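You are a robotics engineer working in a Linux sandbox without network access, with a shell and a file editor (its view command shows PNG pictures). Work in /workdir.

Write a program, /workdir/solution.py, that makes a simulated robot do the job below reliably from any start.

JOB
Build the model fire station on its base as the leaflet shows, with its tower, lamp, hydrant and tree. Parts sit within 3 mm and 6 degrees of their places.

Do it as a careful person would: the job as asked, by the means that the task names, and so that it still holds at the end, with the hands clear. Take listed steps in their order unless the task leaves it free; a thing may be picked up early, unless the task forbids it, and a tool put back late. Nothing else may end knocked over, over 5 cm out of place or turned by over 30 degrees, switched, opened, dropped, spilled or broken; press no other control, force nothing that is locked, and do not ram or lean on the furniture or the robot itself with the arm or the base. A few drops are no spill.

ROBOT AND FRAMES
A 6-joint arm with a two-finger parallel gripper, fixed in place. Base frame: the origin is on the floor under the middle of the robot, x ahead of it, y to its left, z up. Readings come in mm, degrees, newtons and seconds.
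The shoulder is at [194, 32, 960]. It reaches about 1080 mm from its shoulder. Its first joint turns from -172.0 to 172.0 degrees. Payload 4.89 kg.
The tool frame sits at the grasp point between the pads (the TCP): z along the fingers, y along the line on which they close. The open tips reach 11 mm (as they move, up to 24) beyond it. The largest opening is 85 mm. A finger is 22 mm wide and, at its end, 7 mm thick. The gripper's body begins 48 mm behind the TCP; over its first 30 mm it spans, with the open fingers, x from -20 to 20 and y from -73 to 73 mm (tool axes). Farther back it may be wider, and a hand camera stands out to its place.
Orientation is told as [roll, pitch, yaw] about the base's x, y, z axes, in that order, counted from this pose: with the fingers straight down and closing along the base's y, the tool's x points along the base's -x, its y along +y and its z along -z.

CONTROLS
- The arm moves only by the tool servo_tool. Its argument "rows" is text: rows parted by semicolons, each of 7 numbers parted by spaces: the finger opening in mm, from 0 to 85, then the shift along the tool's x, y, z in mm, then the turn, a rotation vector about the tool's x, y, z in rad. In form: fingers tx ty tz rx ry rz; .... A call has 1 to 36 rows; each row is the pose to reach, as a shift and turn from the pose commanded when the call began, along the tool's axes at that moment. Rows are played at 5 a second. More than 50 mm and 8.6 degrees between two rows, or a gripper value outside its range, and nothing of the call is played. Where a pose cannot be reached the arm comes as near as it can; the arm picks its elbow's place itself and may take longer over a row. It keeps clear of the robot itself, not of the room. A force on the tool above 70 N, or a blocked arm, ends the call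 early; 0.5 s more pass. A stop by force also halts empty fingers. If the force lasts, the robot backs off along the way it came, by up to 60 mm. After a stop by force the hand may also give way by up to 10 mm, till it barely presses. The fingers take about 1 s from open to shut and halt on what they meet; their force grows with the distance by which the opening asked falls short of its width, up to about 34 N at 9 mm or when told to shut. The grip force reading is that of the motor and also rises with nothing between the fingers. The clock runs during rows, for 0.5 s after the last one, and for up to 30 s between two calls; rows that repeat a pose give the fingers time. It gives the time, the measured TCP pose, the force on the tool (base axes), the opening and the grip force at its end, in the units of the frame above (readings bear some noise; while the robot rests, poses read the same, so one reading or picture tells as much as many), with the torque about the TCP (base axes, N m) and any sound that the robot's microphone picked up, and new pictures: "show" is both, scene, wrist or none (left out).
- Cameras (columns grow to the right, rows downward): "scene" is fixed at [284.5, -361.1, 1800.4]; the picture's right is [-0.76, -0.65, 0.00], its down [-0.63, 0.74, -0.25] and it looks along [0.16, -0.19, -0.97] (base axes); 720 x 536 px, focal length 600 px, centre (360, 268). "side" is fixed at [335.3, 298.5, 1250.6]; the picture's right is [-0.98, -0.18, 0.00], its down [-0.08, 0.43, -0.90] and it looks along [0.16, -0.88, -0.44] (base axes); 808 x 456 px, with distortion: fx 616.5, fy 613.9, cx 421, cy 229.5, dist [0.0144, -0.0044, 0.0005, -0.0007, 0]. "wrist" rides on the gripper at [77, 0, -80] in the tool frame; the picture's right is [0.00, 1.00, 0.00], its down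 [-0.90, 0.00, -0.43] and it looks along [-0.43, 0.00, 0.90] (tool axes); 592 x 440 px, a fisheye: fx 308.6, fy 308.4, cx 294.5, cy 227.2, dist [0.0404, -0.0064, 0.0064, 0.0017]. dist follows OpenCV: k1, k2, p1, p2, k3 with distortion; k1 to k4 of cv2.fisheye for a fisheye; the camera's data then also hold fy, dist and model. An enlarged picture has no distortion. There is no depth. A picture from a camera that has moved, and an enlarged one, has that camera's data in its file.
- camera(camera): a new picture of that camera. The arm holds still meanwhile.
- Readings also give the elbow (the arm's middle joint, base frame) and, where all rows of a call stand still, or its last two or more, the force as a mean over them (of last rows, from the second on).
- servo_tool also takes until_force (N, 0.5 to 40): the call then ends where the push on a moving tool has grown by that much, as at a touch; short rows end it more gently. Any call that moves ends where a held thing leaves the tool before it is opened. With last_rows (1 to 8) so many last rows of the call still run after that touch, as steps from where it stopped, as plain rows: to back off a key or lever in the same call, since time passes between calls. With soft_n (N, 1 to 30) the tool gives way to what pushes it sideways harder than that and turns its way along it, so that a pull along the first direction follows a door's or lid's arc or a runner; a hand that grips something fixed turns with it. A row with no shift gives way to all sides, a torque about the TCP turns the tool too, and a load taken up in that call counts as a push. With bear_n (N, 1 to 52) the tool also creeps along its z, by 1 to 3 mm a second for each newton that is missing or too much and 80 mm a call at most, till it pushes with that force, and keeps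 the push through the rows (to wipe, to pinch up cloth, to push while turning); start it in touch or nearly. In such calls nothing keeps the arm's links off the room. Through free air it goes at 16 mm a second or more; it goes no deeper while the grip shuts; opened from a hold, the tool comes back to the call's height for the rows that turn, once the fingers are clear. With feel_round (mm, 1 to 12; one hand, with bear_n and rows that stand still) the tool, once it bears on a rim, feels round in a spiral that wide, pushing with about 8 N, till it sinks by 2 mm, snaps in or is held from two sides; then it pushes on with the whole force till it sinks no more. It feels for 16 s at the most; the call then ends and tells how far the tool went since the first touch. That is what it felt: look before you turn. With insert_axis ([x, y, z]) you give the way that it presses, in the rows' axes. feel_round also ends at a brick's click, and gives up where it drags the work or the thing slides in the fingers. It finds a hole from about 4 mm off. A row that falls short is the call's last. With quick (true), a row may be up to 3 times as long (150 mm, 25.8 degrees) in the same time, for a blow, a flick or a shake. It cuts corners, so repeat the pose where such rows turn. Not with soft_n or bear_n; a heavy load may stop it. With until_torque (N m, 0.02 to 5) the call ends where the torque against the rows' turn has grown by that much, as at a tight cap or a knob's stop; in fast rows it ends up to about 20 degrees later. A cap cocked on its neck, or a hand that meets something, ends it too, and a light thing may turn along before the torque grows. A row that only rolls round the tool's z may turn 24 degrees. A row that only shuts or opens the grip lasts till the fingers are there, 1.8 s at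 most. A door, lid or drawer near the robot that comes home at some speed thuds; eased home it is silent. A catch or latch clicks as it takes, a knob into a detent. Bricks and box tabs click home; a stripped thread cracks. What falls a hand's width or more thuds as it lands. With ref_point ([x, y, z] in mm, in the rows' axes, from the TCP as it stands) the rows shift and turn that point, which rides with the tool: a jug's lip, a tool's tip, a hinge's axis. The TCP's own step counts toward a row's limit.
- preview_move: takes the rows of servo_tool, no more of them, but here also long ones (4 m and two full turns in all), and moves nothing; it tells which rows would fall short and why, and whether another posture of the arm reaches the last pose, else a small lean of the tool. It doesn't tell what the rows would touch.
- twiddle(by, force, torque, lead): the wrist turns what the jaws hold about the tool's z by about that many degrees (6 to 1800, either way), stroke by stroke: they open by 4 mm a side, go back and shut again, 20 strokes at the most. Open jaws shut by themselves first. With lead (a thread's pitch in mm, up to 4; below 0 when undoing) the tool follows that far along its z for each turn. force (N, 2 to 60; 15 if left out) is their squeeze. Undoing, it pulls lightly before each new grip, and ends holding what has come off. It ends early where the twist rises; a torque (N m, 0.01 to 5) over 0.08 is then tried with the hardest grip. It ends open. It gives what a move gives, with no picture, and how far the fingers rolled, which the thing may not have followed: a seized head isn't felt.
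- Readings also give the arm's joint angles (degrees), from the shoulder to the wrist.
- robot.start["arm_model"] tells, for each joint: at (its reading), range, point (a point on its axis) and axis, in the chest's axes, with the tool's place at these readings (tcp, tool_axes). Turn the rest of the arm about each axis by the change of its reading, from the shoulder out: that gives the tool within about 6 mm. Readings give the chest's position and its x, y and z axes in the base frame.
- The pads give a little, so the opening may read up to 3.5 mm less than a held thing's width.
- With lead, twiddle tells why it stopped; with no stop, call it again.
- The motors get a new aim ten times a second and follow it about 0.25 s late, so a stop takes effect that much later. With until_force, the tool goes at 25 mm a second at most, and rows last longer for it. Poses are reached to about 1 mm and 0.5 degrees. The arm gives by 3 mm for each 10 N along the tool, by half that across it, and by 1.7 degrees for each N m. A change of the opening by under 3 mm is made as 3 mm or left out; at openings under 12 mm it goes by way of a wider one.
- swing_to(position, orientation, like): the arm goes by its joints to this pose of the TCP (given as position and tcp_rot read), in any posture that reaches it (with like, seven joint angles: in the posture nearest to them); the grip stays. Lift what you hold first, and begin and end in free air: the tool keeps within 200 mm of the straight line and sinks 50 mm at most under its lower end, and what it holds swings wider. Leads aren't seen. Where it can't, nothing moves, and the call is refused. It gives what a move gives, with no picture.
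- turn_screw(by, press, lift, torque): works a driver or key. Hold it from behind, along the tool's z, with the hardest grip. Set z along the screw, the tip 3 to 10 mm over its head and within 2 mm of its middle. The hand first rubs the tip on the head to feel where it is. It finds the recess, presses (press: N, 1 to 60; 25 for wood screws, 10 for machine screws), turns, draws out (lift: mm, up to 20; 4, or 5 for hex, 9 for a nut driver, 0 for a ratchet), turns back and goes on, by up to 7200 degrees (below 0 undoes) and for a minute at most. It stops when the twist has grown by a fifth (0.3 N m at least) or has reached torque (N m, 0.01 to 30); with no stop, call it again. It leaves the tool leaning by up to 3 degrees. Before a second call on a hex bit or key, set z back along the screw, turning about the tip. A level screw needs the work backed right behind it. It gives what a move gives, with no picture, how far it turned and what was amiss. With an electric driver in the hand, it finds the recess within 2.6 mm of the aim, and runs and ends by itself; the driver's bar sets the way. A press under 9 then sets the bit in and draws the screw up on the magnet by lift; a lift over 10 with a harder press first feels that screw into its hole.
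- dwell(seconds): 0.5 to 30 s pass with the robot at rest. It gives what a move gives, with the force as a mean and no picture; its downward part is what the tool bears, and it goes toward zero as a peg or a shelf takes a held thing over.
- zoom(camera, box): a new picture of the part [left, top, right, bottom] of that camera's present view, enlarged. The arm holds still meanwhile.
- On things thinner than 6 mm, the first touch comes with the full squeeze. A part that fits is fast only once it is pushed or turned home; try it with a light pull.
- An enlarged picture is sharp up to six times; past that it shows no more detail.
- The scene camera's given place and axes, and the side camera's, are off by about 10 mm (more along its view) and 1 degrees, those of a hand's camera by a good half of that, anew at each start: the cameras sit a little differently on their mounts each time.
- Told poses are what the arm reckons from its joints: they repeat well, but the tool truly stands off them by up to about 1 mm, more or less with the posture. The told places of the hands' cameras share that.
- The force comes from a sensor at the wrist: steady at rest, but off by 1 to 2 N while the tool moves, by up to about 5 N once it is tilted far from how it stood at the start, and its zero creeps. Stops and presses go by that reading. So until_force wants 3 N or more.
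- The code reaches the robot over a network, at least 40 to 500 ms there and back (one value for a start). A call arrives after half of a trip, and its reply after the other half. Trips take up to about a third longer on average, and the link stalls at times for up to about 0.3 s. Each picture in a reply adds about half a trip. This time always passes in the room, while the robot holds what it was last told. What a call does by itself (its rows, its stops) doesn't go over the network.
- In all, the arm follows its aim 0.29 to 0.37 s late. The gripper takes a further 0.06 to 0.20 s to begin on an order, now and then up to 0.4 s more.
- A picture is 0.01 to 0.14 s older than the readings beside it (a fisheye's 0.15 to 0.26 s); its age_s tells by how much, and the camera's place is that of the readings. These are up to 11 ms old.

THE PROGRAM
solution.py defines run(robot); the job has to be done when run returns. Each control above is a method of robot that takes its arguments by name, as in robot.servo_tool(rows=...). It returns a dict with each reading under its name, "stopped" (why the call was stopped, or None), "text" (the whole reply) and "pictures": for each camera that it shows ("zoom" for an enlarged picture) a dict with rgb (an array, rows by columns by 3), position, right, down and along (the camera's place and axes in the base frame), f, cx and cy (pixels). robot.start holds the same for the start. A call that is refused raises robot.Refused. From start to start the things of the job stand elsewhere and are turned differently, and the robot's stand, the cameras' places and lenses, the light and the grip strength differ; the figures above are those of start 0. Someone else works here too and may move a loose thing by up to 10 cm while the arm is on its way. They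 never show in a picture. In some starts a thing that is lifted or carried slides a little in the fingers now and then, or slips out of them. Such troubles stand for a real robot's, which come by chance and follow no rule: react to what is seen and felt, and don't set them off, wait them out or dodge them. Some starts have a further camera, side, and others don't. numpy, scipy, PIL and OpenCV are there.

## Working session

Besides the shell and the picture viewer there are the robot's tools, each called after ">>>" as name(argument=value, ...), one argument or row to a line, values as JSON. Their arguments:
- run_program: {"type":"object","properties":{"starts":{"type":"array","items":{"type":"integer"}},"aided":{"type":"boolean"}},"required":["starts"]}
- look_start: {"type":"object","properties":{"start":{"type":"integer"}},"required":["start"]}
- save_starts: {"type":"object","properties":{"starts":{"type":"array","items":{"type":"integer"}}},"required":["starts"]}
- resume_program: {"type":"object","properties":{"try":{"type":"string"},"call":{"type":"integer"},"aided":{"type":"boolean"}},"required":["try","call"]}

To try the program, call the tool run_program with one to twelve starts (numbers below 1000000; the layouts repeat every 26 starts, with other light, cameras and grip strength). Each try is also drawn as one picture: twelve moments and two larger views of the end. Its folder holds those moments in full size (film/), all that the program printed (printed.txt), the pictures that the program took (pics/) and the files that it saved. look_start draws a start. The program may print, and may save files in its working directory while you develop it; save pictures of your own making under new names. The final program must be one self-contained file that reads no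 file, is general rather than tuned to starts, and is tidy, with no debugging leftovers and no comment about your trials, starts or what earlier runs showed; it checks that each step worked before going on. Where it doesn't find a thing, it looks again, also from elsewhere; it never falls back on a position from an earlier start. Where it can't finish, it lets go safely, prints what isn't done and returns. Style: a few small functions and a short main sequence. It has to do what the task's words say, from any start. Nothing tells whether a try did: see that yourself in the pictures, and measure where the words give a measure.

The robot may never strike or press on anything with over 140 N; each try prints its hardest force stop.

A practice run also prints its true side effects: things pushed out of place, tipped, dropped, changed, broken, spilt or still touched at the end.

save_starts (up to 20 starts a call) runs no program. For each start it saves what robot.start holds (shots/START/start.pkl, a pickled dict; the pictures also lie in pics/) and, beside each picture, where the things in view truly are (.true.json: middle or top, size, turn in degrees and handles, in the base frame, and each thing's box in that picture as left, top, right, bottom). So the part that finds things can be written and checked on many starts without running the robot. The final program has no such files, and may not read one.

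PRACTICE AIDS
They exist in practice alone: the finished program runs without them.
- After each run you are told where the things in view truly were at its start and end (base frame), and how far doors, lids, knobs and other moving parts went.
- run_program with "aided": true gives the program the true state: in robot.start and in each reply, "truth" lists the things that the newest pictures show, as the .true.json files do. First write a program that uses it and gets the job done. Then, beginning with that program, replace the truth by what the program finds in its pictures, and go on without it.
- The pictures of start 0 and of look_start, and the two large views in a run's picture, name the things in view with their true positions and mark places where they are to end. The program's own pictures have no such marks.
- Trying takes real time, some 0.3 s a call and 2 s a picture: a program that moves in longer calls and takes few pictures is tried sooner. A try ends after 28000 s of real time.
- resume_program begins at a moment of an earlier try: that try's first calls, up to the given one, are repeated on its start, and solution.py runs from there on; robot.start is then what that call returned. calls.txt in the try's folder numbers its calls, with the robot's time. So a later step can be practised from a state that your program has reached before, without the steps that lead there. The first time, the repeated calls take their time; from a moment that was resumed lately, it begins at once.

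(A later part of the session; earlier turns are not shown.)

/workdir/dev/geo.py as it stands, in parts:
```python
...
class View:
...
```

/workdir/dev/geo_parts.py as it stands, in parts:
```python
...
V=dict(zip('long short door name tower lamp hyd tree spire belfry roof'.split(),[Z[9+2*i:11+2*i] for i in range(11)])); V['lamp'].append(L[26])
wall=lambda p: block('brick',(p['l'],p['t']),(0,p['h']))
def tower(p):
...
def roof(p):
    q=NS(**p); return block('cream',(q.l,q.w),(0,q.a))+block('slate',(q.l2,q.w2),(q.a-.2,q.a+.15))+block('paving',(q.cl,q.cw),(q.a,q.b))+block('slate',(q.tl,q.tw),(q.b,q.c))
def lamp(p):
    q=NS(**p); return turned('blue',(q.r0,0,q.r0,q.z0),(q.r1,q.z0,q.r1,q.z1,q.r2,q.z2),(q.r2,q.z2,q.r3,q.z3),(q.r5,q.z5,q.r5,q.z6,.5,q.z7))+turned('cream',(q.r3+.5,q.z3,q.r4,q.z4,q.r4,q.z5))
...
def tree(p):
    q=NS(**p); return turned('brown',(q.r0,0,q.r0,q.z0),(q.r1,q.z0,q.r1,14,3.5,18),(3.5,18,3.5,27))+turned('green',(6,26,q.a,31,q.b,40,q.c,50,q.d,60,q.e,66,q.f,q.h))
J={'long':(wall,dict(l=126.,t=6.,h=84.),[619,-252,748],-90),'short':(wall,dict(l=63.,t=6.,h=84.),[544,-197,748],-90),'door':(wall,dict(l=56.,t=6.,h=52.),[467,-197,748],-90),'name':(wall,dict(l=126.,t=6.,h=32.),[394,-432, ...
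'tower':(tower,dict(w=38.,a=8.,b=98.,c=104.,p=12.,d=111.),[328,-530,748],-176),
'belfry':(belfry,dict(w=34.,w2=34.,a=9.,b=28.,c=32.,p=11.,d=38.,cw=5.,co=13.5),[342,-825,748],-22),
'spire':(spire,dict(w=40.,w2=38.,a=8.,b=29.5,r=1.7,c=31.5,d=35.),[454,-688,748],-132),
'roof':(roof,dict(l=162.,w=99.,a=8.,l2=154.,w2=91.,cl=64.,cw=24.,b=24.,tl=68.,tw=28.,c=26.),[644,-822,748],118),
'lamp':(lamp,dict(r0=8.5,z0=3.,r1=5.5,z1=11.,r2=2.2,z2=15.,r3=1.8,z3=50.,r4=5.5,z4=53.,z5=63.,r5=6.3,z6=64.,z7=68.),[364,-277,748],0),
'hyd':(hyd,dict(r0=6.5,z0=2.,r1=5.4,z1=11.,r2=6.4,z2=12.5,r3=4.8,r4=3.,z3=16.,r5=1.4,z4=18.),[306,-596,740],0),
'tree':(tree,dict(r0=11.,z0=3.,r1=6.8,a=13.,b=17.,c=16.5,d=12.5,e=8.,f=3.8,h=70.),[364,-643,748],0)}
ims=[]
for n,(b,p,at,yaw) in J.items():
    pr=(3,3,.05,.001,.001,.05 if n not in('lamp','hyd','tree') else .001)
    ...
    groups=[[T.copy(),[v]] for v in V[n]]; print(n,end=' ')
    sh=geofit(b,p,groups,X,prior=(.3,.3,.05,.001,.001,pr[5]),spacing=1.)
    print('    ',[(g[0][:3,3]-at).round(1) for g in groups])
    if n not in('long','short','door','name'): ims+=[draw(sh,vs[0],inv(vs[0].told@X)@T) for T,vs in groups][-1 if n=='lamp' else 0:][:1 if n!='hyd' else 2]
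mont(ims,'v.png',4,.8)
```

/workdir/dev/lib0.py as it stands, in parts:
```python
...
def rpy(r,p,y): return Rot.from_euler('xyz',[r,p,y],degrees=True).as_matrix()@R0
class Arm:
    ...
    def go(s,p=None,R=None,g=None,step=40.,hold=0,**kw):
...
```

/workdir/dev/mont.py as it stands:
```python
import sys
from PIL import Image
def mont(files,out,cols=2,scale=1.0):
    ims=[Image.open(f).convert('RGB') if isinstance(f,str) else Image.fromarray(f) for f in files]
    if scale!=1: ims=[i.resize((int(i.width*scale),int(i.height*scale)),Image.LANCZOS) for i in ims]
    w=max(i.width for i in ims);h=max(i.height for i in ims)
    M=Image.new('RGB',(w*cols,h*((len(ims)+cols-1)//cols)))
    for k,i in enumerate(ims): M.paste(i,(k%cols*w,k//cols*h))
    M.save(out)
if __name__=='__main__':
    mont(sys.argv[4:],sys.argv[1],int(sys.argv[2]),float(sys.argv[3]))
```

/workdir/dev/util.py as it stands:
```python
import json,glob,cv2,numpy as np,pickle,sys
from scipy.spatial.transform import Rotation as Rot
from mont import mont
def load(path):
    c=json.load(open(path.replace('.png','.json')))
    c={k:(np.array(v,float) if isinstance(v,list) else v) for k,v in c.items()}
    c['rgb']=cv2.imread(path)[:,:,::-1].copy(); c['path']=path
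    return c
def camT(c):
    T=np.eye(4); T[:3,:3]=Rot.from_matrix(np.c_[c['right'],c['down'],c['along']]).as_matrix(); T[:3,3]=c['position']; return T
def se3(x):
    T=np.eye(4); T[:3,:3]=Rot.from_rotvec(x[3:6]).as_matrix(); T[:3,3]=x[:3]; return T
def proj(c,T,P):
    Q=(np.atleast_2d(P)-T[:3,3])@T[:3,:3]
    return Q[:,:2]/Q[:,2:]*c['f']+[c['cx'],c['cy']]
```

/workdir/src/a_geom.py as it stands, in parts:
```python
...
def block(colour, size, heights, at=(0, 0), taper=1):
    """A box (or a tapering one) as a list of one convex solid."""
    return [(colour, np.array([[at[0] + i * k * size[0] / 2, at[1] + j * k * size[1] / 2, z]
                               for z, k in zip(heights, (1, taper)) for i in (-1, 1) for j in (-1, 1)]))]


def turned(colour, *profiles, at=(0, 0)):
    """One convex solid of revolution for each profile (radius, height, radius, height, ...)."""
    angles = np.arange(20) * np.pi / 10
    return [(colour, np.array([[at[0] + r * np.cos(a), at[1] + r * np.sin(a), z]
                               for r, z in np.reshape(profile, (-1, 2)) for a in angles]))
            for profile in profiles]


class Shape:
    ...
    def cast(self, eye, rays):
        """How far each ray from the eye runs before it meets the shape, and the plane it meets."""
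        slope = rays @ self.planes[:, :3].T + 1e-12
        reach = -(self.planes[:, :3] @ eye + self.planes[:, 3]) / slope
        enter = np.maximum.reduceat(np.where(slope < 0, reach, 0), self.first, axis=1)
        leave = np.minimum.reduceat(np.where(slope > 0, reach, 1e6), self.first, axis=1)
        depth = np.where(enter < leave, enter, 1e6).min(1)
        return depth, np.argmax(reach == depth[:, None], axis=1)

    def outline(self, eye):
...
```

```bash
cd /workdir/dev && python3 an4.py ../runs/011_start1/s4.pkl
```

```text
[[-6.00000e-04 -9.02900e-01 -4.29900e-01  7.68210e+01]
 [ 1.00000e+00 -5.00000e-04 -4.00000e-04  2.92100e-01]
 [ 1.00000e-04 -4.29900e-01  9.02900e-01 -7.92743e+01]
 [ 0.00000e+00  0.00000e+00  0.00000e+00  1.00000e+00]] [0.2429221  0.12926299 0.16168236]
start    0    0    0    0    0    0 |   7  13 -34 -47  13  -2 | [ 0.28  0.06  0.45]
stay     0    0    0    0    0    0 |   5  10 -28 -40  10 -14 | [ 0.19  0.04  0.47]
stay     0    0    0    0    0    0 |   5  10 -28 -40  10 -15 | [ 0.19  0.04  0.47]
stay     0    0    0    0    0    0 |   5  10 -28 -40  10 -15 | [ 0.19  0.04  0.47]
stay     0    0    0    0    0    0 |   5  10 -28 -40  10 -15 | [ 0.18  0.04  0.47]
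x        1    2   -3   -1    0    1 |   3   7 -25 -39  10 -16 | [-0.06  0.04  0.47]
x        3    4   -7   -2    0    3 |   2   5 -21 -38  10 -18 | [-0.32  0.04  0.47]
x        5    7  -11   -3    0    5 |   0   3 -17 -36  10 -20 | [-0.56  0.04  0.47]
x        6    9  -14   -5    0    6 |  -2   0 -14 -35  10 -22 | [-0.82  0.04  0.47]
x        8   11  -18   -6    0    8 |  -5  10 -31 -43  10 -26 | [-0.54 -0.86  0.67]
x       10   14  -22   -7    0   10 |   2  11 -31 -43  11 -18 | [-0.04 -0.25  0.46]
x       12   16  -25   -8    0   12 |   1   9 -27 -41  10 -20 | [-0.27 -0.25  0.46]
x       13   19  -29  -10    0   13 |  -1   6 -23 -40  10 -22 | [-0.52 -0.25  0.46]
x       15   21  -33  -11    0   15 |  -3   4 -20 -39  10 -24 | [-0.77 -0.25  0.46]
x       17   23  -36  -12    0   17 |  -5   2 -16 -38  10 -25 | [-1.02 -0.24  0.45]
x       15   21  -33  -11    0   15 |  -3   4 -20 -39  10 -24 | [-0.77 -0.25  0.46]
x       13   19  -29  -10    0   13 |  -1   6 -23 -40  10 -22 | [-0.52 -0.25  0.46]
x       12   16  -25   -8    0   12 |   1   9 -27 -41  10 -20 | [-0.27 -0.25  0.46]
x       10   14  -22   -7    0   10 |   2  11 -31 -43  10 -18 | [-0.02 -0.25  0.46]
x        8   11  -18   -6    0    8 |   4  14 -34 -44  10 -17 | [ 0.23 -0.25  0.46]
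x        6    9  -14   -5    0    6 |  -3  13 -34 -44  11 -24 | [-0.32 -0.85  0.46]
x        5    7  -11   -3    0    5 |  -1  16 -38 -45  11 -22 | [-0.07 -0.86  0.47]
x        3    4   -7   -2    0    3 |   1  18 -41 -46  11 -20 | [ 0.18 -0.86  0.47]
x        1    2   -3   -1    0    1 |   2  21 -45 -48  11 -18 | [ 0.43 -0.85  0.46]
x        0    0    0    0    0    0 |   6   9 -26 -39  10 -15 | [ 0.19  0.25  0.36]
x       -1   -2    3    1    0   -1 |   8  11 -29 -41  10 -13 | [ 0.44  0.25  0.36]
x       -3   -4    7    2    0   -3 |   1  12 -30 -40  11 -19 | [-0.13 -0.47  0.38]
x       -5   -7   10    3    0   -5 |   2  14 -34 -41  11 -17 | [ 0.13 -0.47  0.38]
x       -6   -9   14    5    0   -6 |   4  16 -37 -42  11 -16 | [ 0.38 -0.47  0.38]
y       -5  -11   17    6    0   -5 |   3  19 -40 -43  11 -17 | [ 0.37 -0.72  0.38]
y       -4  -13   21    7    0   -4 |   2  21 -44 -45  11 -18 | [ 0.37 -0.97  0.38]
y       -3  -15   24    8    0   -3 |   0  23 -47 -46  11 -19 | [ 0.38 -1.22  0.38]
y       -1  -18   27    9    0   -1 |   1  11 -30 -40  11 -19 | [-0.12 -0.48  0.49]
y        0  -20   31   10    0    0 |  -1  13 -34 -42  11 -20 | [-0.12 -0.73  0.48]
y        0  -22   34   11    0    0 |  -3  15 -36 -43  11 -22 | [-0.23 -0.98  0.48]
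y        2  -24   37   13    0    2 |  -3  18 -40 -44  11 -23 | [-0.12 -1.23  0.48]
y        3  -26   40   14    0    3 |  -5  20 -44 -45  11 -24 | [-0.12 -1.48  0.48]
y        4  -28   44   15    0    4 |   4  16 -39 -44  11 -16 | [ 0.38 -0.53  0.48]
y        5  -30   47   16    0    5 |   1  20 -43 -45  11 -19 | [ 0.27 -0.96  0.37]
y        4  -28   44   15    0    4 |   2  18 -39 -44  11 -17 | [ 0.27 -0.71  0.37]
y        3  -26   40   14    0    3 |   3  16 -36 -43  11 -16 | [ 0.27 -0.46  0.37]
y        2  -24   37   13    0    2 |   5  14 -33 -41  10 -15 | [ 0.28 -0.21  0.37]
y        0  -22   34   11    0    0 |   5  22 -46 -45  10 -16 | [ 0.69 -0.77  0.38]
y        0  -20   31   10    0    0 |   6  20 -42 -43  10 -15 | [ 0.70 -0.52  0.38]
y       -1  -18   27    9    0   -1 |   7  18 -39 -43  11 -13 | [ 0.69 -0.27  0.38]
y       -3  -15   24    8    0   -3 |   9  15 -35 -41  10 -12 | [ 0.70 -0.02  0.38]
y       -4  -13   21    7    0   -4 |   2  10 -25 -37  11 -18 | [-0.12 -0.16  0.17]
y       -5  -11   17    6    0   -5 |   4   8 -22 -36  11 -17 | [-0.13  0.09  0.17]
y       -6   -9   14    5    0   -6 |   0  15 -33 -40  11 -18 | [-0.05 -0.68  0.28]
y       -8   -7   11    3    0   -8 |   2  13 -30 -38  11 -17 | [-0.04 -0.43  0.29]
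y       -9   -5    8    2    0   -9 |   3  10 -26 -37  11 -16 | [-0.04 -0.18  0.28]
y      -10   -3    4    1    0  -10 |   4   8 -23 -37  12 -14 | [-0.05  0.07  0.28]
y      -12    0    1    0    0  -12 |   6   6 -20 -35  11 -13 | [-0.04  0.32  0.28]
rx     -14    1   -5  -11   -5  -14 |   8   3 -13 -23  17 -11 | [-0.04  0.32  0.28]
rx     -16    4  -11  -23  -11  -16 |  10   0  -7 -12  24  -9 | [-0.05  0.32  0.29]
rx     -18    7  -18  -34  -17  -18 |  12  -3   0   0  29  -7 | [-0.04  0.32  0.28]
rx     -20   10  -25  -46  -23  -20 |  14  -6   7  12  35  -4 | [-0.04  0.32  0.28]
rx     -23   13  -32  -58  -29  -23 |   1 -17  28  39  -8 -21 | [ 0.23  0.42  0.40]
rx     -25   16  -38  -70  -35  -25 |   3 -20  34  51  -2 -18 | [ 0.22  0.42  0.40]
rx     -27   19  -45  -82  -41  -27 |  -1  -1  -9 -13  -7 -20 | [ 0.22  0.05  0.60]
rx     -29   22  -52  -94  -47  -29 |   2  -4  -2  -3  -1 -17 | [ 0.20  0.17  0.59]
rx     -27   19  -45  -82  -41  -27 |   0  -1  -9 -15  -7 -19 | [ 0.20  0.17  0.59]
rx     -25   16  -38  -70  -35  -25 |  -2   2 -16 -27 -13 -22 | [ 0.20  0.17  0.59]
rx     -23   13  -32  -58  -29  -23 |  -5   5 -23 -39 -19 -24 | [ 0.20  0.17  0.59]
rx     -20   10  -25  -46  -23  -20 |  -2 -12  21  30 -16 -22 | [ 0.32  0.34  0.19]
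rx     -18    7  -18  -34  -17  -18 |  -4  -9  15  20 -22 -24 | [ 0.34  0.32  0.20]
rx     -16    4  -11  -23  -11  -16 |  -6  -6   8   8 -28 -26 | [ 0.33  0.32  0.20]
rx     -14    1   -5  -11   -5  -14 |  -8  -3   1  -4 -34 -29 | [ 0.34  0.32  0.20]
rx     -12    0    1    0    0  -12 |   4  19 -45 -48  10 -15 | [ 0.56 -0.65  0.56]
rx      -9   -3    8   12    5   -9 |   8   0  -1  16  16 -12 | [ 0.55 -0.28  0.37]
rx      -7   -6   14   24   11   -7 |   6   2  -6   5   9 -14 | [ 0.55 -0.17  0.37]
rz      -7   -6   14   24   11  -17 |   6   2  -6   5   9  -4 | [ 0.55 -0.17  0.37]
rz      -7   -6   14   24   11  -27 |   6   2  -6   5   9   6 | [ 0.55 -0.17  0.37]
rz      -7   -6   14   24   11  -37 |   6   2  -6   4   9  16 | [ 0.55 -0.17  0.37]
rz      -7   -6   14   24   11  -47 |   6   2  -6   4   9  26 | [ 0.55 -0.17  0.37]
rz      -7   -6   14   24   11  -57 |   5   4  -7   8   6 -16 | [ 0.69 -0.37  0.27]
rz      -7   -6   14   24   11  -47 |   5   4  -7   8   6 -24 | [ 0.67 -0.37  0.27]
rz      -7   -6   14   24   11  -37 |   3   3  -4  10   8  14 | [ 0.37 -0.48  0.18]
rz      -7   -6   14   24   11  -27 |   3   3  -4  10   8   3 | [ 0.38 -0.48  0.18]
rz      -7   -6   14   24   11  -17 |   3   3  -4  10   8  -7 | [ 0.39 -0.48  0.18]
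rz      -7   -6   14   24   11   -7 |   3   3  -4  10   8 -17 | [ 0.39 -0.48  0.18]
rz      -7   -6   14   24   11    2 |   3   3  -4  10   8 -27 | [ 0.39 -0.48  0.18]
rz      -7   -6   14   24   11   12 |   6   3  -7   6   8  14 | [ 0.62 -0.27  0.37]
up      -7  -55  -67 -106   11   12 |   8   6  -2  16   9  18 | [ 0.80 -0.20 -0.20]
dn      -7   -6   14   24   11   12 |   6   1  -2  11   8  15 | [ 0.51 -0.18  0.18]
up      -7  -55  -67 -106   11   12 |   5  -2  -1   8   8  15 | [ 0.41 -0.09  0.49]
dn      -7   -6   14   24   11   12 |   6  -2  -5   4   8  16 | [ 0.50 -0.08  0.67]
up      -7  -55  -67 -106   11   12 |   7   0   6  19   8  18 | [ 0.50  0.10 -0.21]
dn      -7   -6   14   24   11   12 |   7  -4  -1   5  10  16 | [ 0.39  0.11  0.69]
```

```bash
cd /workdir/dev && python3 - <<'E'
from util import *
out,c0,p0,r0=pickle.load(open('../runs/011_start1/s4.pkl','rb'))
F=sorted(glob.glob('../runs/011_start1/pics/*wrist.png'))[1:]
print(len(F),len(out))
g=[cv2.imread(f,0) for f in F]
pts=cv2.goodFeaturesToTrack(g[1][:250],200,.02,6); pts=pts[(abs(pts[:,0,0]-295)<130)]
for i in list(range(0,30))+list(range(53,62)):
    q,st,_=cv2.calcOpticalFlowPyrLK(g[1],g[i],pts,None); d=np.median((q-pts)[:,0],0)
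    o=out[i]; print(o[0],(o[1]-out[0][1]).round(2),'flow',d.round(2),'cam',(o[3]['position']-out[1][3]['position']).round(1),'tcp',(np.array(o[4])-out[0][1]).round(1),o[5],o[6][:2])
print(c0,p0,r0)
E
```

```text
89 89
start [0. 0. 0.] flow [0.75 0.12] cam [0.3 0.  0. ] tcp [0.3 0.  0.4] [-0.3, 0.2, -89.9] [-53.4, 27.5]
stay [0. 0. 0.] flow [0. 0.] cam [0. 0. 0.] tcp [ 0.3 -0.1  0.4] [-0.2, 0.1, -89.8] [-53.4, 27.5]
stay [0. 0. 0.] flow [ 0.01 -0.01] cam [0. 0. 0.] tcp [ 0.3 -0.1  0.4] [-0.2, 0.1, -89.8] [-53.4, 27.5]
stay [0. 0. 0.] flow [-0.02  0.03] cam [0. 0. 0.] tcp [ 0.3 -0.1  0.4] [-0.2, 0.1, -89.8] [-53.4, 27.5]
stay [0. 0. 0.] flow [-0.01  0.03] cam [0. 0. 0.] tcp [ 0.3 -0.1  0.4] [-0.2, 0.1, -89.8] [-53.4, 27.5]
x [0.25 0.   0.  ] flow [-0.1  0.1] cam [0. 0. 0.] tcp [ 0.3 -0.1  0.4] [-0.2, 0.1, -89.8] [-53.4, 27.5]
x [0.5 0.  0. ] flow [0.02 0.  ] cam [0. 0. 0.] tcp [ 0.3 -0.1  0.4] [-0.3, 0.1, -89.8] [-53.4, 27.5]
x [0.75 0.   0.  ] flow [-0.02  0.03] cam [0. 0. 0.] tcp [ 0.3 -0.1  0.4] [-0.2, 0.1, -89.8] [-53.4, 27.5]
x [1. 0. 0.] flow [-0.01  0.02] cam [0. 0. 0.] tcp [ 0.3 -0.1  0.4] [-0.2, 0.1, -89.8] [-53.4, 27.5]
x [1.25 0.   0.  ] flow [-0.6  -1.23] cam [ 0.5 -0.9  0.2] tcp [ 0.8 -0.8  0.3] [-0.2, 0.1, -89.8] [-53.4, 27.6]
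x [1.5 0.  0. ] flow [-1.68 -0.69] cam [ 1.3 -0.3  0. ] tcp [ 1.6 -0.7  0.5] [-0.3, 0.1, -89.8] [-53.3, 27.6]
x [1.75 0.   0.  ] flow [-1.74 -0.47] cam [ 1.3 -0.3  0. ] tcp [ 1.6 -0.7  0.5] [-0.2, 0.1, -89.8] [-53.3, 27.6]
x [2. 0. 0.] flow [-1.73 -0.5 ] cam [ 1.3 -0.3  0. ] tcp [ 1.6 -0.7  0.5] [-0.2, 0.1, -89.8] [-53.3, 27.6]
x [2.25 0.   0.  ] flow [-1.75 -0.58] cam [ 1.3 -0.3  0. ] tcp [ 1.6 -0.7  0.5] [-0.2, 0.1, -89.8] [-53.3, 27.6]
x [2.5 0.  0. ] flow [-1.76 -0.53] cam [ 1.3 -0.3  0. ] tcp [ 1.6 -0.7  0.5] [-0.2, 0.1, -89.8] [-53.3, 27.6]
x [2.25 0.   0.  ] flow [-1.73 -0.63] cam [ 1.3 -0.3  0. ] tcp [ 1.6 -0.7  0.5] [-0.2, 0.1, -89.8] [-53.3, 27.6]
x [2. 0. 0.] flow [-1.78 -0.59] cam [ 1.3 -0.3  0. ] tcp [ 1.6 -0.7  0.5] [-0.2, 0.1, -89.8] [-53.3, 27.6]
x [1.75 0.   0.  ] flow [-1.75 -0.59] cam [ 1.3 -0.3  0. ] tcp [ 1.6 -0.7  0.5] [-0.2, 0.1, -89.8] [-53.3, 27.6]
x [1.5 0.  0. ] flow [-1.77 -0.48] cam [ 1.3 -0.3  0. ] tcp [ 1.6 -0.7  0.5] [-0.2, 0.1, -89.8] [-53.3, 27.6]
x [1.25 0.   0.  ] flow [-1.78 -0.58] cam [ 1.3 -0.3  0. ] tcp [ 1.6 -0.7  0.5] [-0.2, 0.1, -89.8] [-53.3, 27.6]
x [1. 0. 0.] flow [-0.59 -1.1 ] cam [ 0.5 -0.9  0. ] tcp [ 0.5 -0.9  0.3] [-0.2, 0.1, -89.8] [-53.4, 27.6]
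x [0.75 0.   0.  ] flow [-0.66 -1.21] cam [ 0.5 -0.9  0. ] tcp [ 0.6 -0.9  0.3] [-0.2, 0.1, -89.8] [-53.4, 27.6]
x [0.5 0.  0. ] flow [-0.68 -1.17] cam [ 0.5 -0.9  0. ] tcp [ 0.6 -0.9  0.3] [-0.2, 0.1, -89.8] [-53.4, 27.6]
x [0.25 0.   0.  ] flow [-0.72 -1.12] cam [ 0.5 -0.9  0. ] tcp [ 0.6 -0.9  0.3] [-0.2, 0.1, -89.8] [-53.4, 27.6]
x [0. 0. 0.] flow [0.   0.14] cam [ 0.   0.2 -0.1] tcp [0.3 0.1 0.4] [-0.2, 0.1, -89.8] [-53.4, 27.5]
x [-0.25  0.    0.  ] flow [0.04 0.08] cam [ 0.   0.2 -0.1] tcp [0.3 0.1 0.4] [-0.2, 0.1, -89.8] [-53.4, 27.5]
x [-0.5  0.   0. ] flow [ 1.32 -0.43] cam [-0.8 -0.5 -0.1] tcp [-0.7 -0.6  0.5] [-0.2, 0.1, -89.8] [-53.5, 27.4]
x [-0.75  0.    0.  ] flow [ 1.31 -0.39] cam [-0.8 -0.5 -0.1] tcp [-0.7 -0.5  0.5] [-0.2, 0.1, -89.8] [-53.5, 27.4]
x [-1.  0.  0.] flow [ 1.32 -0.41] cam [-0.8 -0.5 -0.1] tcp [-0.7 -0.5  0.5] [-0.2, 0.1, -89.8] [-53.5, 27.4]
y [-1.    0.25  0.  ] flow [ 1.31 -0.43] cam [-0.8 -0.5 -0.1] tcp [-0.7 -0.5  0.5] [-0.2, 0.1, -89.8] [-53.5, 27.4]
rx [-1. -1.  0.] flow [ 1.56 -0.92] cam [-1.2 -0.7 -0.2] tcp [-0.9 -0.3  0.3] [-0.2, 0.1, -89.8] [-53.5, 27.4]
rx [-1. -1.  0.] flow [ 1.58 -0.9 ] cam [-1.2 -0.7 -0.2] tcp [-0.9 -0.4  0.3] [-0.2, 0.1, -89.8] [-53.5, 27.4]
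rx [-1. -1.  0.] flow [ 1.56 -0.83] cam [-1.2 -0.7 -0.2] tcp [-0.9 -0.3  0.3] [-0.2, 0.1, -89.8] [-53.5, 27.4]
rx [-1. -1.  0.] flow [ 1.59 -0.89] cam [-1.2 -0.7 -0.2] tcp [-0.9 -0.3  0.3] [-0.2, 0.1, -89.8] [-53.5, 27.4]
rx [-1. -1.  0.] flow [ 0.11 -0.23] cam [-1.6 -0.9  0.2] tcp [-0.9 -0.3  0.3] [0.2, 0.3, -89.8] [-53.7, 27.3]
rx [-1. -1.  0.] flow [ 0.11 -0.24] cam [-1.6 -0.9  0.2] tcp [-1.  -0.4  0.3] [0.2, 0.3, -89.8] [-53.7, 27.3]
rx [-1. -1.  0.] flow [0.52 0.88] cam [-1.3 -1.9  1. ] tcp [-0.9 -0.5  0.3] [0.0, 0.8, -89.8] [-53.8, 27.5]
rx [-1. -1.  0.] flow [0.64 1.04] cam [-1.3 -1.8  1. ] tcp [-0.9 -0.4  0.3] [0.0, 0.8, -89.8] [-53.8, 27.5]
rx [-1. -1.  0.] flow [0.71 1.13] cam [-1.3 -1.8  1. ] tcp [-0.9 -0.4  0.3] [0.0, 0.8, -89.8] [-53.8, 27.5]
{'position': array([ 396.9, -385.1, 1178.5]), 'right': array([-3.0e-04,  1.0e+00,  1.2e-03]), 'down': array([ 9.025e-01, -2.000e-04,  4.307e-01]), 'along': array([ 0.4307,  0.0012, -0.9025]), 'f': 308.6, 'cx': 294.5, 'cy': 227.2, 'fy': 308.4, 'dist': array([ 0.0404, -0.0064,  0.0064,  0.0017]), 'model': 'fisheye', 'age_s': 0.191} [473.4, -385.0, 1099.3] [0.1, 0.0, 0.0]
```

```bash
cd /workdir && cat dev/lib0.py > solution.py && cat >> solution.py <<'E'
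def run(robot):
    a=Arm(robot); out=[]
    def path(tag,poses,**kw):
        rows=';'.join('85 '+' '.join('%.6f'%v for v in np.r_[a.R.T@(p-a.p),Rot.from_matrix(a.R.T@R).as_rotvec()]) for p,R in poses)
        r=robot.servo_tool(rows=rows,show='wrist',**kw); a.p,a.R=poses[-1]; c=dict(r['pictures']['wrist']); del c['rgb']
        out.append((tag,a.p.copy(),a.R.copy(),c,r['position'],r['tcp_rot'],r['joint angles'],r['clock']))
    a.go([560,-450,950],rpy(0,0,-90))
    rng=np.random.default_rng(1); j=np.radians(-53.4); e=np.array([np.cos(j),np.sin(j),0]); n=np.array([-np.sin(j),np.cos(j),0]); d=e+n+[0,0,1]
    for k,(mm,deg) in enumerate([(3,1.5)]*7+[(1.5,.75)]*6+[(5,2.5)]*5):
        p=np.array([560,-450,950])+rng.normal(0,.7,3); R=rpy(*(rng.normal(0,.3,3)+[0,0,-90]))
        path('w%g'%mm,[(p+mm*d,Rot.from_rotvec(np.radians(deg)*d).as_matrix()@R)]*2+[(p,R)]*2)
        if k%6==5:
            path('dn',[(p-[0,0,i],R) for i in (2,4,6,8,10,10)],until_force=5)
    for k in range(5):
        p=np.array([560,-450,950])+rng.normal(0,.7,3); R=rpy(*(rng.normal(0,.3,3)+[0,-25,-20]))
        if k==0: a.go(p,R)
        path('tilt',[(p+3*d,Rot.from_rotvec(np.radians(1.5)*d).as_matrix()@R)]*2+[(p,R)]*2)
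    c=dict(robot.start['pictures']['wrist']); del c['rgb']
    pickle.dump((out,c,robot.start['position'],robot.start['tcp_rot']),open('s4.pkl','wb'))
E
```

```text
(no output)
```

>>> run_program(
  starts=[1],
  aided=true,
)

```text
start 1: the program ran to its end; ended at 53 s after 28 calls; force stops 0; side effects: none; picture: runs/012_start1/film.png
truly, at the start (base frame, mm): diorama base middle [547.0, -497.0, 803.0], turned -90.0 degrees; long brick wall middle [619.0, -252.0, 790.0], turned -90.0 degrees; short brick wall middle [544.0, -297.0, 790.0], turned -90.0 degrees; short brick wall middle [544.0, -197.0, 790.0], turned -90.0 degrees; red bay door middle [467.0, -297.0, 774.0], turned -90.0 degrees; red bay door middle [467.0, -197.0, 774.0], turned -90.0 degrees; name wall middle [394.0, -432.0, 764.0], turned -90.0 degrees; station roof middle [644.0, -822.0, 761.0], turned 118.0 degrees; hose tower middle [328.0, -530.0, 803.0], turned -176.0 degrees; belfry middle [342.0, -825.0, 767.0], turned -22.0 degrees; green spire middle [454.0, -688.0, 765.0], turned -132.0 degrees; street lamp middle [364.0, -277.0, 782.0], turned 146.0 degrees; hydrant middle [306.0, -596.0, 749.0], turned 58.0 degrees; model tree middle [364.0, -643.0, 783.0], turned 55.0 degrees; black work board middle [489.0, -497.0, 749.0], turned -90.0 degrees; leaflet middle [796.0, -455.0, 873.0], turned -92.0 degrees
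truly, at the end (base frame, mm): diorama base middle [547.0, -497.0, 803.0], turned -90.0 degrees; long brick wall middle [619.0, -252.0, 790.0], turned -90.0 degrees; short brick wall middle [544.0, -297.0, 790.0], turned -90.0 degrees; short brick wall middle [544.0, -197.0, 790.0], turned -90.0 degrees; red bay door middle [467.0, -297.0, 774.0], turned -90.0 degrees; red bay door middle [467.0, -197.0, 774.0], turned -90.0 degrees; name wall middle [394.0, -432.0, 764.0], turned -90.0 degrees; station roof middle [644.0, -822.0, 761.0], turned 118.0 degrees; hose tower middle [328.0, -530.0, 803.0], turned -176.0 degrees; belfry middle [342.0, -825.0, 767.0], turned -22.0 degrees; green spire middle [454.0, -688.0, 765.0], turned -132.0 degrees; street lamp middle [364.0, -277.0, 782.0], turned 146.0 degrees; hydrant middle [306.0, -596.0, 749.0], turned 58.0 degrees; model tree middle [364.0, -643.0, 783.0], turned 55.0 degrees; black work board middle [489.0, -497.0, 749.0], turned -90.0 degrees; leaflet middle [796.0, -455.0, 873.0], turned -92.0 degrees
```

```bash
cd /workdir/dev && python3 an4.py ../runs/012_start1/s4.pkl | sed -E 's/^([a-z0-9.]+ +)[^|]*\|/\1/'
```

```text
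[[ 1.00000e-04 -9.02700e-01 -4.30200e-01  7.68198e+01]
 [ 1.00000e+00 -1.00000e-04  4.00000e-04  2.28000e-01]
 [-4.00000e-04 -4.30200e-01  9.02700e-01 -7.92402e+01]
 [ 0.00000e+00  0.00000e+00  0.00000e+00  1.00000e+00]] [0.15863905 0.18513921 0.15054253]
w3          3   6  -8  -7   3 -10 | [ 0.27  0.01 -0.16]
w3      -10  -6   8   7 -11  -4 | [-0.52 -0.38  0.16]
w3       -1  -1 -10 -12   1  17 | [-0.06 -0.28  0.67]
w3        2   0   1   5   3  29 | [ 0.15  0.03  0.00]
w3       -6   7  -5  -1  -9  11 | [ 0.04 -0.50 -0.40]
w3        3  -8  19  33  11  14 | [-0.09 -0.11 -0.01]
dn        4  -8  12  24  13  11 | [ 0.03 -0.09  0.38]
w3       -7  -6   2   7  -9  12 | [-0.17 -0.50  0.57]
w1.5      4  12 -21 -15   5 -19 | [ 0.56 -0.42  0.09]
w1.5      -9   9 -23 -24 -10 -31 | [-0.07 -0.93  0.34]
w1.5       2   5  -9   0  10   1 | [ 0.14 -0.61  0.15]
w1.5       -4  -9  15  25   0  -9 | [-0.29 -0.45  0.28]
w1.5     -4   9 -15 -17   1  -4 | [-0.21 -0.63 -0.09]
dn       -4  10 -21 -21   0  -5 | [ 0.04 -0.73  0.22]
w1.5      0  12 -24 -17   3  16 | [ 0.42 -0.74  0.17]
w5        -2  -3   5  14   6  -1 | [-0.24 -0.56  0.16]
w5       -10  -8  13  11 -19 -19 | [-0.38 -0.14  0.16]
w5         4  -5  11  17  15  -7 | [-0.16 -0.01  0.05]
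w5         3   2  -2   5  15 -12 | [-0.07 -0.39 -0.01]
w5        -9  -4   4   5 -17  -4 | [-0.13 -0.25  0.16]
dn        -5   1   0   1 -18   0 | [ 0.25 -0.00 -0.08]
tilt   -12   1  -4  -2 -26 -19 | [ 0.01 -0.55  0.42]
tilt    -4  -9   5  10   3   2 | [-0.43 -0.45  0.87]
tilt    -4  -3  -8 -20  -9  11 | [-0.09 -0.06  0.46]
tilt   -12  -5   2   2 -16 -21 | [-0.46 -0.56  0.56]
tilt   -11  -3  -7 -12 -15 -13 | [-0.35 -0.68  0.66]
```

```bash
cd /workdir/dev && cat > an5.py <<'E'
from util import *
R0=np.diag([-1.,1,-1])
M=np.eye(4); M[:3,:3]=Rot.from_matrix([[0,-.9026,-.4305],[1,0,0],[0,-.4305,.9026]]).as_matrix(); M[:3,3]=[76.8,0,-79.2]
np.set_printoptions(suppress=True,linewidth=200,formatter={'float':lambda v:'%6.2f'%v})
for f in sys.argv[1:]:
  out=pickle.load(open(f,'rb'))[0]; last=None; A=[]
  for o in out:
    if o[0]=='tilt': continue
    T=camT(o[3])@np.linalg.inv(M); Rb=Rot.from_euler('z',-90,degrees=True).as_matrix()@R0
    v=np.r_[T[:3,3]-[560,-450,950],np.degrees(Rot.from_matrix(T[:3,:3]@Rb.T).as_rotvec())]
    c=np.r_[o[1]-[560,-450,950],np.degrees(Rot.from_matrix(o[2]@Rb.T).as_rotvec())]
    if last is None or abs(v-last).max()>.25: A.append(np.r_[v,c]); last=v
  A=np.array(A)
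  for nm,cols,ps in (('xy',[0,1],np.arange(.6,1.5,.01)),('rxy',[3,4],np.arange(.3,.8,.005))):
    sc=sorted([(round(abs(np.exp(2j*np.pi*(A[:,cols]@[np.cos(np.radians(a)),np.sin(np.radians(a))])/p).mean()),2),a,round(p,2)) for a in range(0,180) for p in ps])[::-1]
    o=[s for s in sc if abs((s[1]-sc[0][1]+90)%180-90)>25][0]
    print(nm,[float(x) for x in sc[0]],[float(x) for x in o])
  for nm,col in (('z',2),('rz',5)):
    print(nm,max((round(float(abs(np.exp(2j*np.pi*A[:,col]/p).mean())),2),round(float(p),2)) for p in np.arange(.3,1.5,.01)))
for a in A: print(a[:6],a[:6]-a[6:])
E
python3 an5.py ../runs/011_start1/s4.pkl ../runs/012_start1/s4.pkl; cat ../runs/011_start1/pics/000_scene.json
```

```text
xy [0.77, 27.0, 1.18] [0.46, 121.0, 0.95]
rxy [0.99, 162.0, 0.36] [0.99, 118.0, 0.55]
z (0.7, 1.36)
rz (0.96, 0.52)
xy [0.51, 69.0, 0.72] [0.5, 136.0, 1.49]
rxy [0.47, 75.0, 0.39] [0.41, 26.0, 0.37]
z (0.56, 0.33)
rz (0.44, 1.49)
[  0.78   0.63   0.09   0.31   0.42   0.27] [  0.54   0.05  -0.14   0.04   0.03   0.14]
[ -0.62   0.07   0.43   0.05  -0.23   0.12] [ -0.24  -0.34   0.18   0.04  -0.14  -0.04]
[ -0.30  -0.35   0.36   0.03  -0.19  -0.27] [  0.21  -0.24   0.69   0.02  -0.01  -0.18]
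[ -0.13  -0.11   0.03   0.35   0.06   0.05] [  0.42   0.07   0.02  -0.03  -0.02  -0.26]
[ -1.59  -1.78  -0.51   0.16   0.05  -0.09] [  0.31  -0.46  -0.39   0.09  -0.08  -0.16]
[  1.66  -0.84  -0.25  -0.03  -0.68   0.10] [  0.18  -0.06   0.01  -0.23  -0.06  -0.10]
[  1.78  -0.83  -9.87  -0.02  -0.65   0.14] [  0.30  -0.05   0.40  -0.22  -0.04  -0.06]
[ -0.26  -1.62   0.70  -0.38  -0.19  -0.39] [  0.10  -0.46   0.59  -0.01  -0.16  -0.18]
[  0.78  -1.04   0.04   0.04   0.02   0.08] [  0.83  -0.38   0.11   0.03   0.05   0.23]
[  0.62  -0.26   0.58   0.39   0.20   0.07] [  0.21  -0.89   0.36   0.17  -0.04   0.22]
[  1.03  -1.32   0.81  -0.45   0.04  -0.08] [  0.41  -0.57   0.17  -0.08   0.04   0.01]
[  0.02  -0.21  -0.39  -0.08   0.19  -0.09] [ -0.02  -0.40   0.30  -0.14  -0.14   0.05]
[  0.22  -0.05  -1.22   0.47  -0.03  -0.09] [  0.06  -0.58  -0.07   0.10   0.05   0.00]
[  0.47  -0.16 -10.92   0.46  -0.05  -0.07] [  0.31  -0.69   0.24   0.10   0.03   0.02]
[  0.12  -0.17   0.37  -0.05  -0.23  -0.60] [  0.69  -0.70   0.19   0.05   0.03  -0.15]
[ -0.05  -0.83   0.72  -0.61  -0.10  -0.36] [  0.03  -0.52   0.17  -0.12  -0.05  -0.00]
[  0.51   0.38  -0.27   0.20  -0.22   0.23] [ -0.10  -0.09   0.18   0.07  -0.22   0.09]
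[  0.72   0.21  -0.00   0.15   0.10  -0.55] [  0.11   0.03   0.06  -0.17   0.02   0.12]
[  0.10  -0.32  -0.99  -0.31  -0.03   0.42] [  0.20  -0.34   0.01  -0.11   0.07   0.16]
[  0.05   0.26   1.03  -0.18  -0.30  -0.49] [  0.14  -0.21   0.18   0.09  -0.19  -0.04]
[  0.43   0.51  -9.21  -0.14  -0.29  -0.49] [  0.52   0.04  -0.06   0.12  -0.17  -0.04]
{"position": [224.4, -712.5, 1849.4], "right": [0.419, -0.908, 0.0], "down": [-0.8884, -0.41, -0.2063], "along": [0.1873, 0.0864, -0.9785], "f": 523.0, "cx": 360.0, "cy": 268.0, "age_s": 0.015}
```

```bash
cd /workdir/dev && python3 - <<'E'
s=open('../src/a_geom.py').read()
s=s.replace('''        depth = np.where(enter < leave, enter, 1e6).min(1)
        return depth, np.argmax(reach == depth[:, None], axis=1)''','''        depth = np.where(enter < leave, enter, 1e6)
        met = (reach == depth.min(1)[:, None]) & (self.owner == depth.argmin(1)[:, None])
        return depth.min(1), met.argmax(1)''')
open('../src/a_geom.py','w').write(s)
s=open('geo_parts.py').read()
s=s.replace("wall=lambda","S3=[View(c) for c in pickle.load(open('../runs/010_start1/s3.pkl','rb'))]; V['roof']+=S3[5:9]; V['tree']+=[S3[9]]; V['hyd']+=[S3[10]]\nwall=lambda")
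a=s.index("    q=NS(**p); return block('cream',(q.l,q.w)"); b=s.index("def lamp")
s=s[:a]+'''    q=NS(**p); S=block('slate',(q.l,q.w),(0,q.a))+block('paving',(q.cl,q.cw),(q.a,q.b))+block('slate',(q.tl,q.tw),(q.b,q.c))
    for k in(-1,1): S+=block('cream',(q.l,q.rw),(q.a,q.rh),(0,k*(q.w-q.rw)/2))+block('cream',(q.rw,q.w),(q.a,q.rh),(k*(q.l-q.rw)/2,0))
    return S
'''+s[b:]
s=s.replace("dict(l=162.,w=99.,a=8.,l2=154.,w2=91.,cl=64.,cw=24.,b=24.,tl=68.,tw=28.,c=26.)","dict(l=162.,w=99.,a=8.,rw=3.5,rh=10.5,cl=68.,cw=26.,b=26.,tl=70.,tw=28.,c=27.)")
s=s.replace("a=8.,b=98.,c=104.","a=8.,b=95.5,c=104.").replace("a=9.,b=28.,c=32.,p=11.,d=38.","a=8.,b=25.,c=30.3,p=11.6,d=37.").replace("b=29.5,r=1.7,c=31.5,d=35.","b=34.,r=1.8,c=36.5,d=40.5").replace("turned('green',(6,26,q.a,31,q.b,40,q.c,50,q.d,60,q.e,66,q.f,q.h))","turned('green',(q.g,23,q.a,28,q.b,38,q.c,50,q.d,60,q.e,66,q.f,q.h))").replace("a=13.,b=17.","g=8.,a=14.,b=17.5").replace("(q.r1,q.z0,q.r1,14,3.5,18),(3.5,18,3.5,27)","(q.r1,q.z0,q.r1,q.z1,3.5,q.z2),(3.5,q.z2,3.5,24)").replace("z0=3.,r1=6.8","z0=2.7,z1=12.,z2=16.,r1=6.8")
s=s.replace("for n,(b,p,at,yaw) in J.items():","for n,(b,p,at,yaw) in list(J.items())[4:]:").replace("[-1 if n=='lamp' else 0:][:1 if n!='hyd' else 2]","[{'roof':3,'tree':2,'hyd':2}.get(n,0):][:1 if n in('roof','tree','hyd','belfry') else 0]")
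s=s.replace("prior=(.3,.3,.05,.001,.001,pr[5]),spacing=1.","prior=(.5,.5,.05,.001,.001,pr[5]),spacing=1.,rounds=(.8,.6,.5,.4,.4) if n=='hyd' else (1.5,1.2,.8,.6,.5,.5)")
open('geo_parts.py','w').write(s)
E
OMP_NUM_THREADS=1 python3 geo_parts.py | grep -v array
```

```text
tower median |r| 0.056 w=38.31 a=7.61 b=98.80 c=103.80 p=11.37 d=110.75
belfry median |r| 0.045 w=34.37 w2=34.16 a=8.18 b=25.85 c=30.36 p=11.60 d=37.11 cw=5.37 co=13.87
spire median |r| 0.056 w=40.34 w2=38.22 a=8.22 b=34.33 r=1.99 c=35.79 d=40.04?
roof median |r| 0.051 l=159.70 w=100.33 a=8.78 rw=3.43 rh=8.78 cl=70.32 cw=26.47 b=25.51 tl=72.92 tw=27.68 c=25.50
lamp median |r| 0.047 r0=8.65 z0=2.71 r1=5.77 z1=11.55 r2=2.33 z2=14.70 r3=1.77 z3=49.73 r4=6.12 z4=53.14 z5=63.26 r5=7.09 z6=64.25 z7=68.84
hyd median |r| 0.043 r0=6.61 z0=1.03 r1=5.08 z1=10.40 r2=6.30 z2=11.72 r3=4.63 r4=3.07 z3=15.19 r5=1.19 z4=17.18
tree median |r| 0.112 r0=11.19 z0=1.61 z1=10.16 z2=15.83? r1=6.67 g=8.19? a=15.43 b=18.52 c=16.96 d=12.62 e=7.79 f=4.10 h=69.39
```

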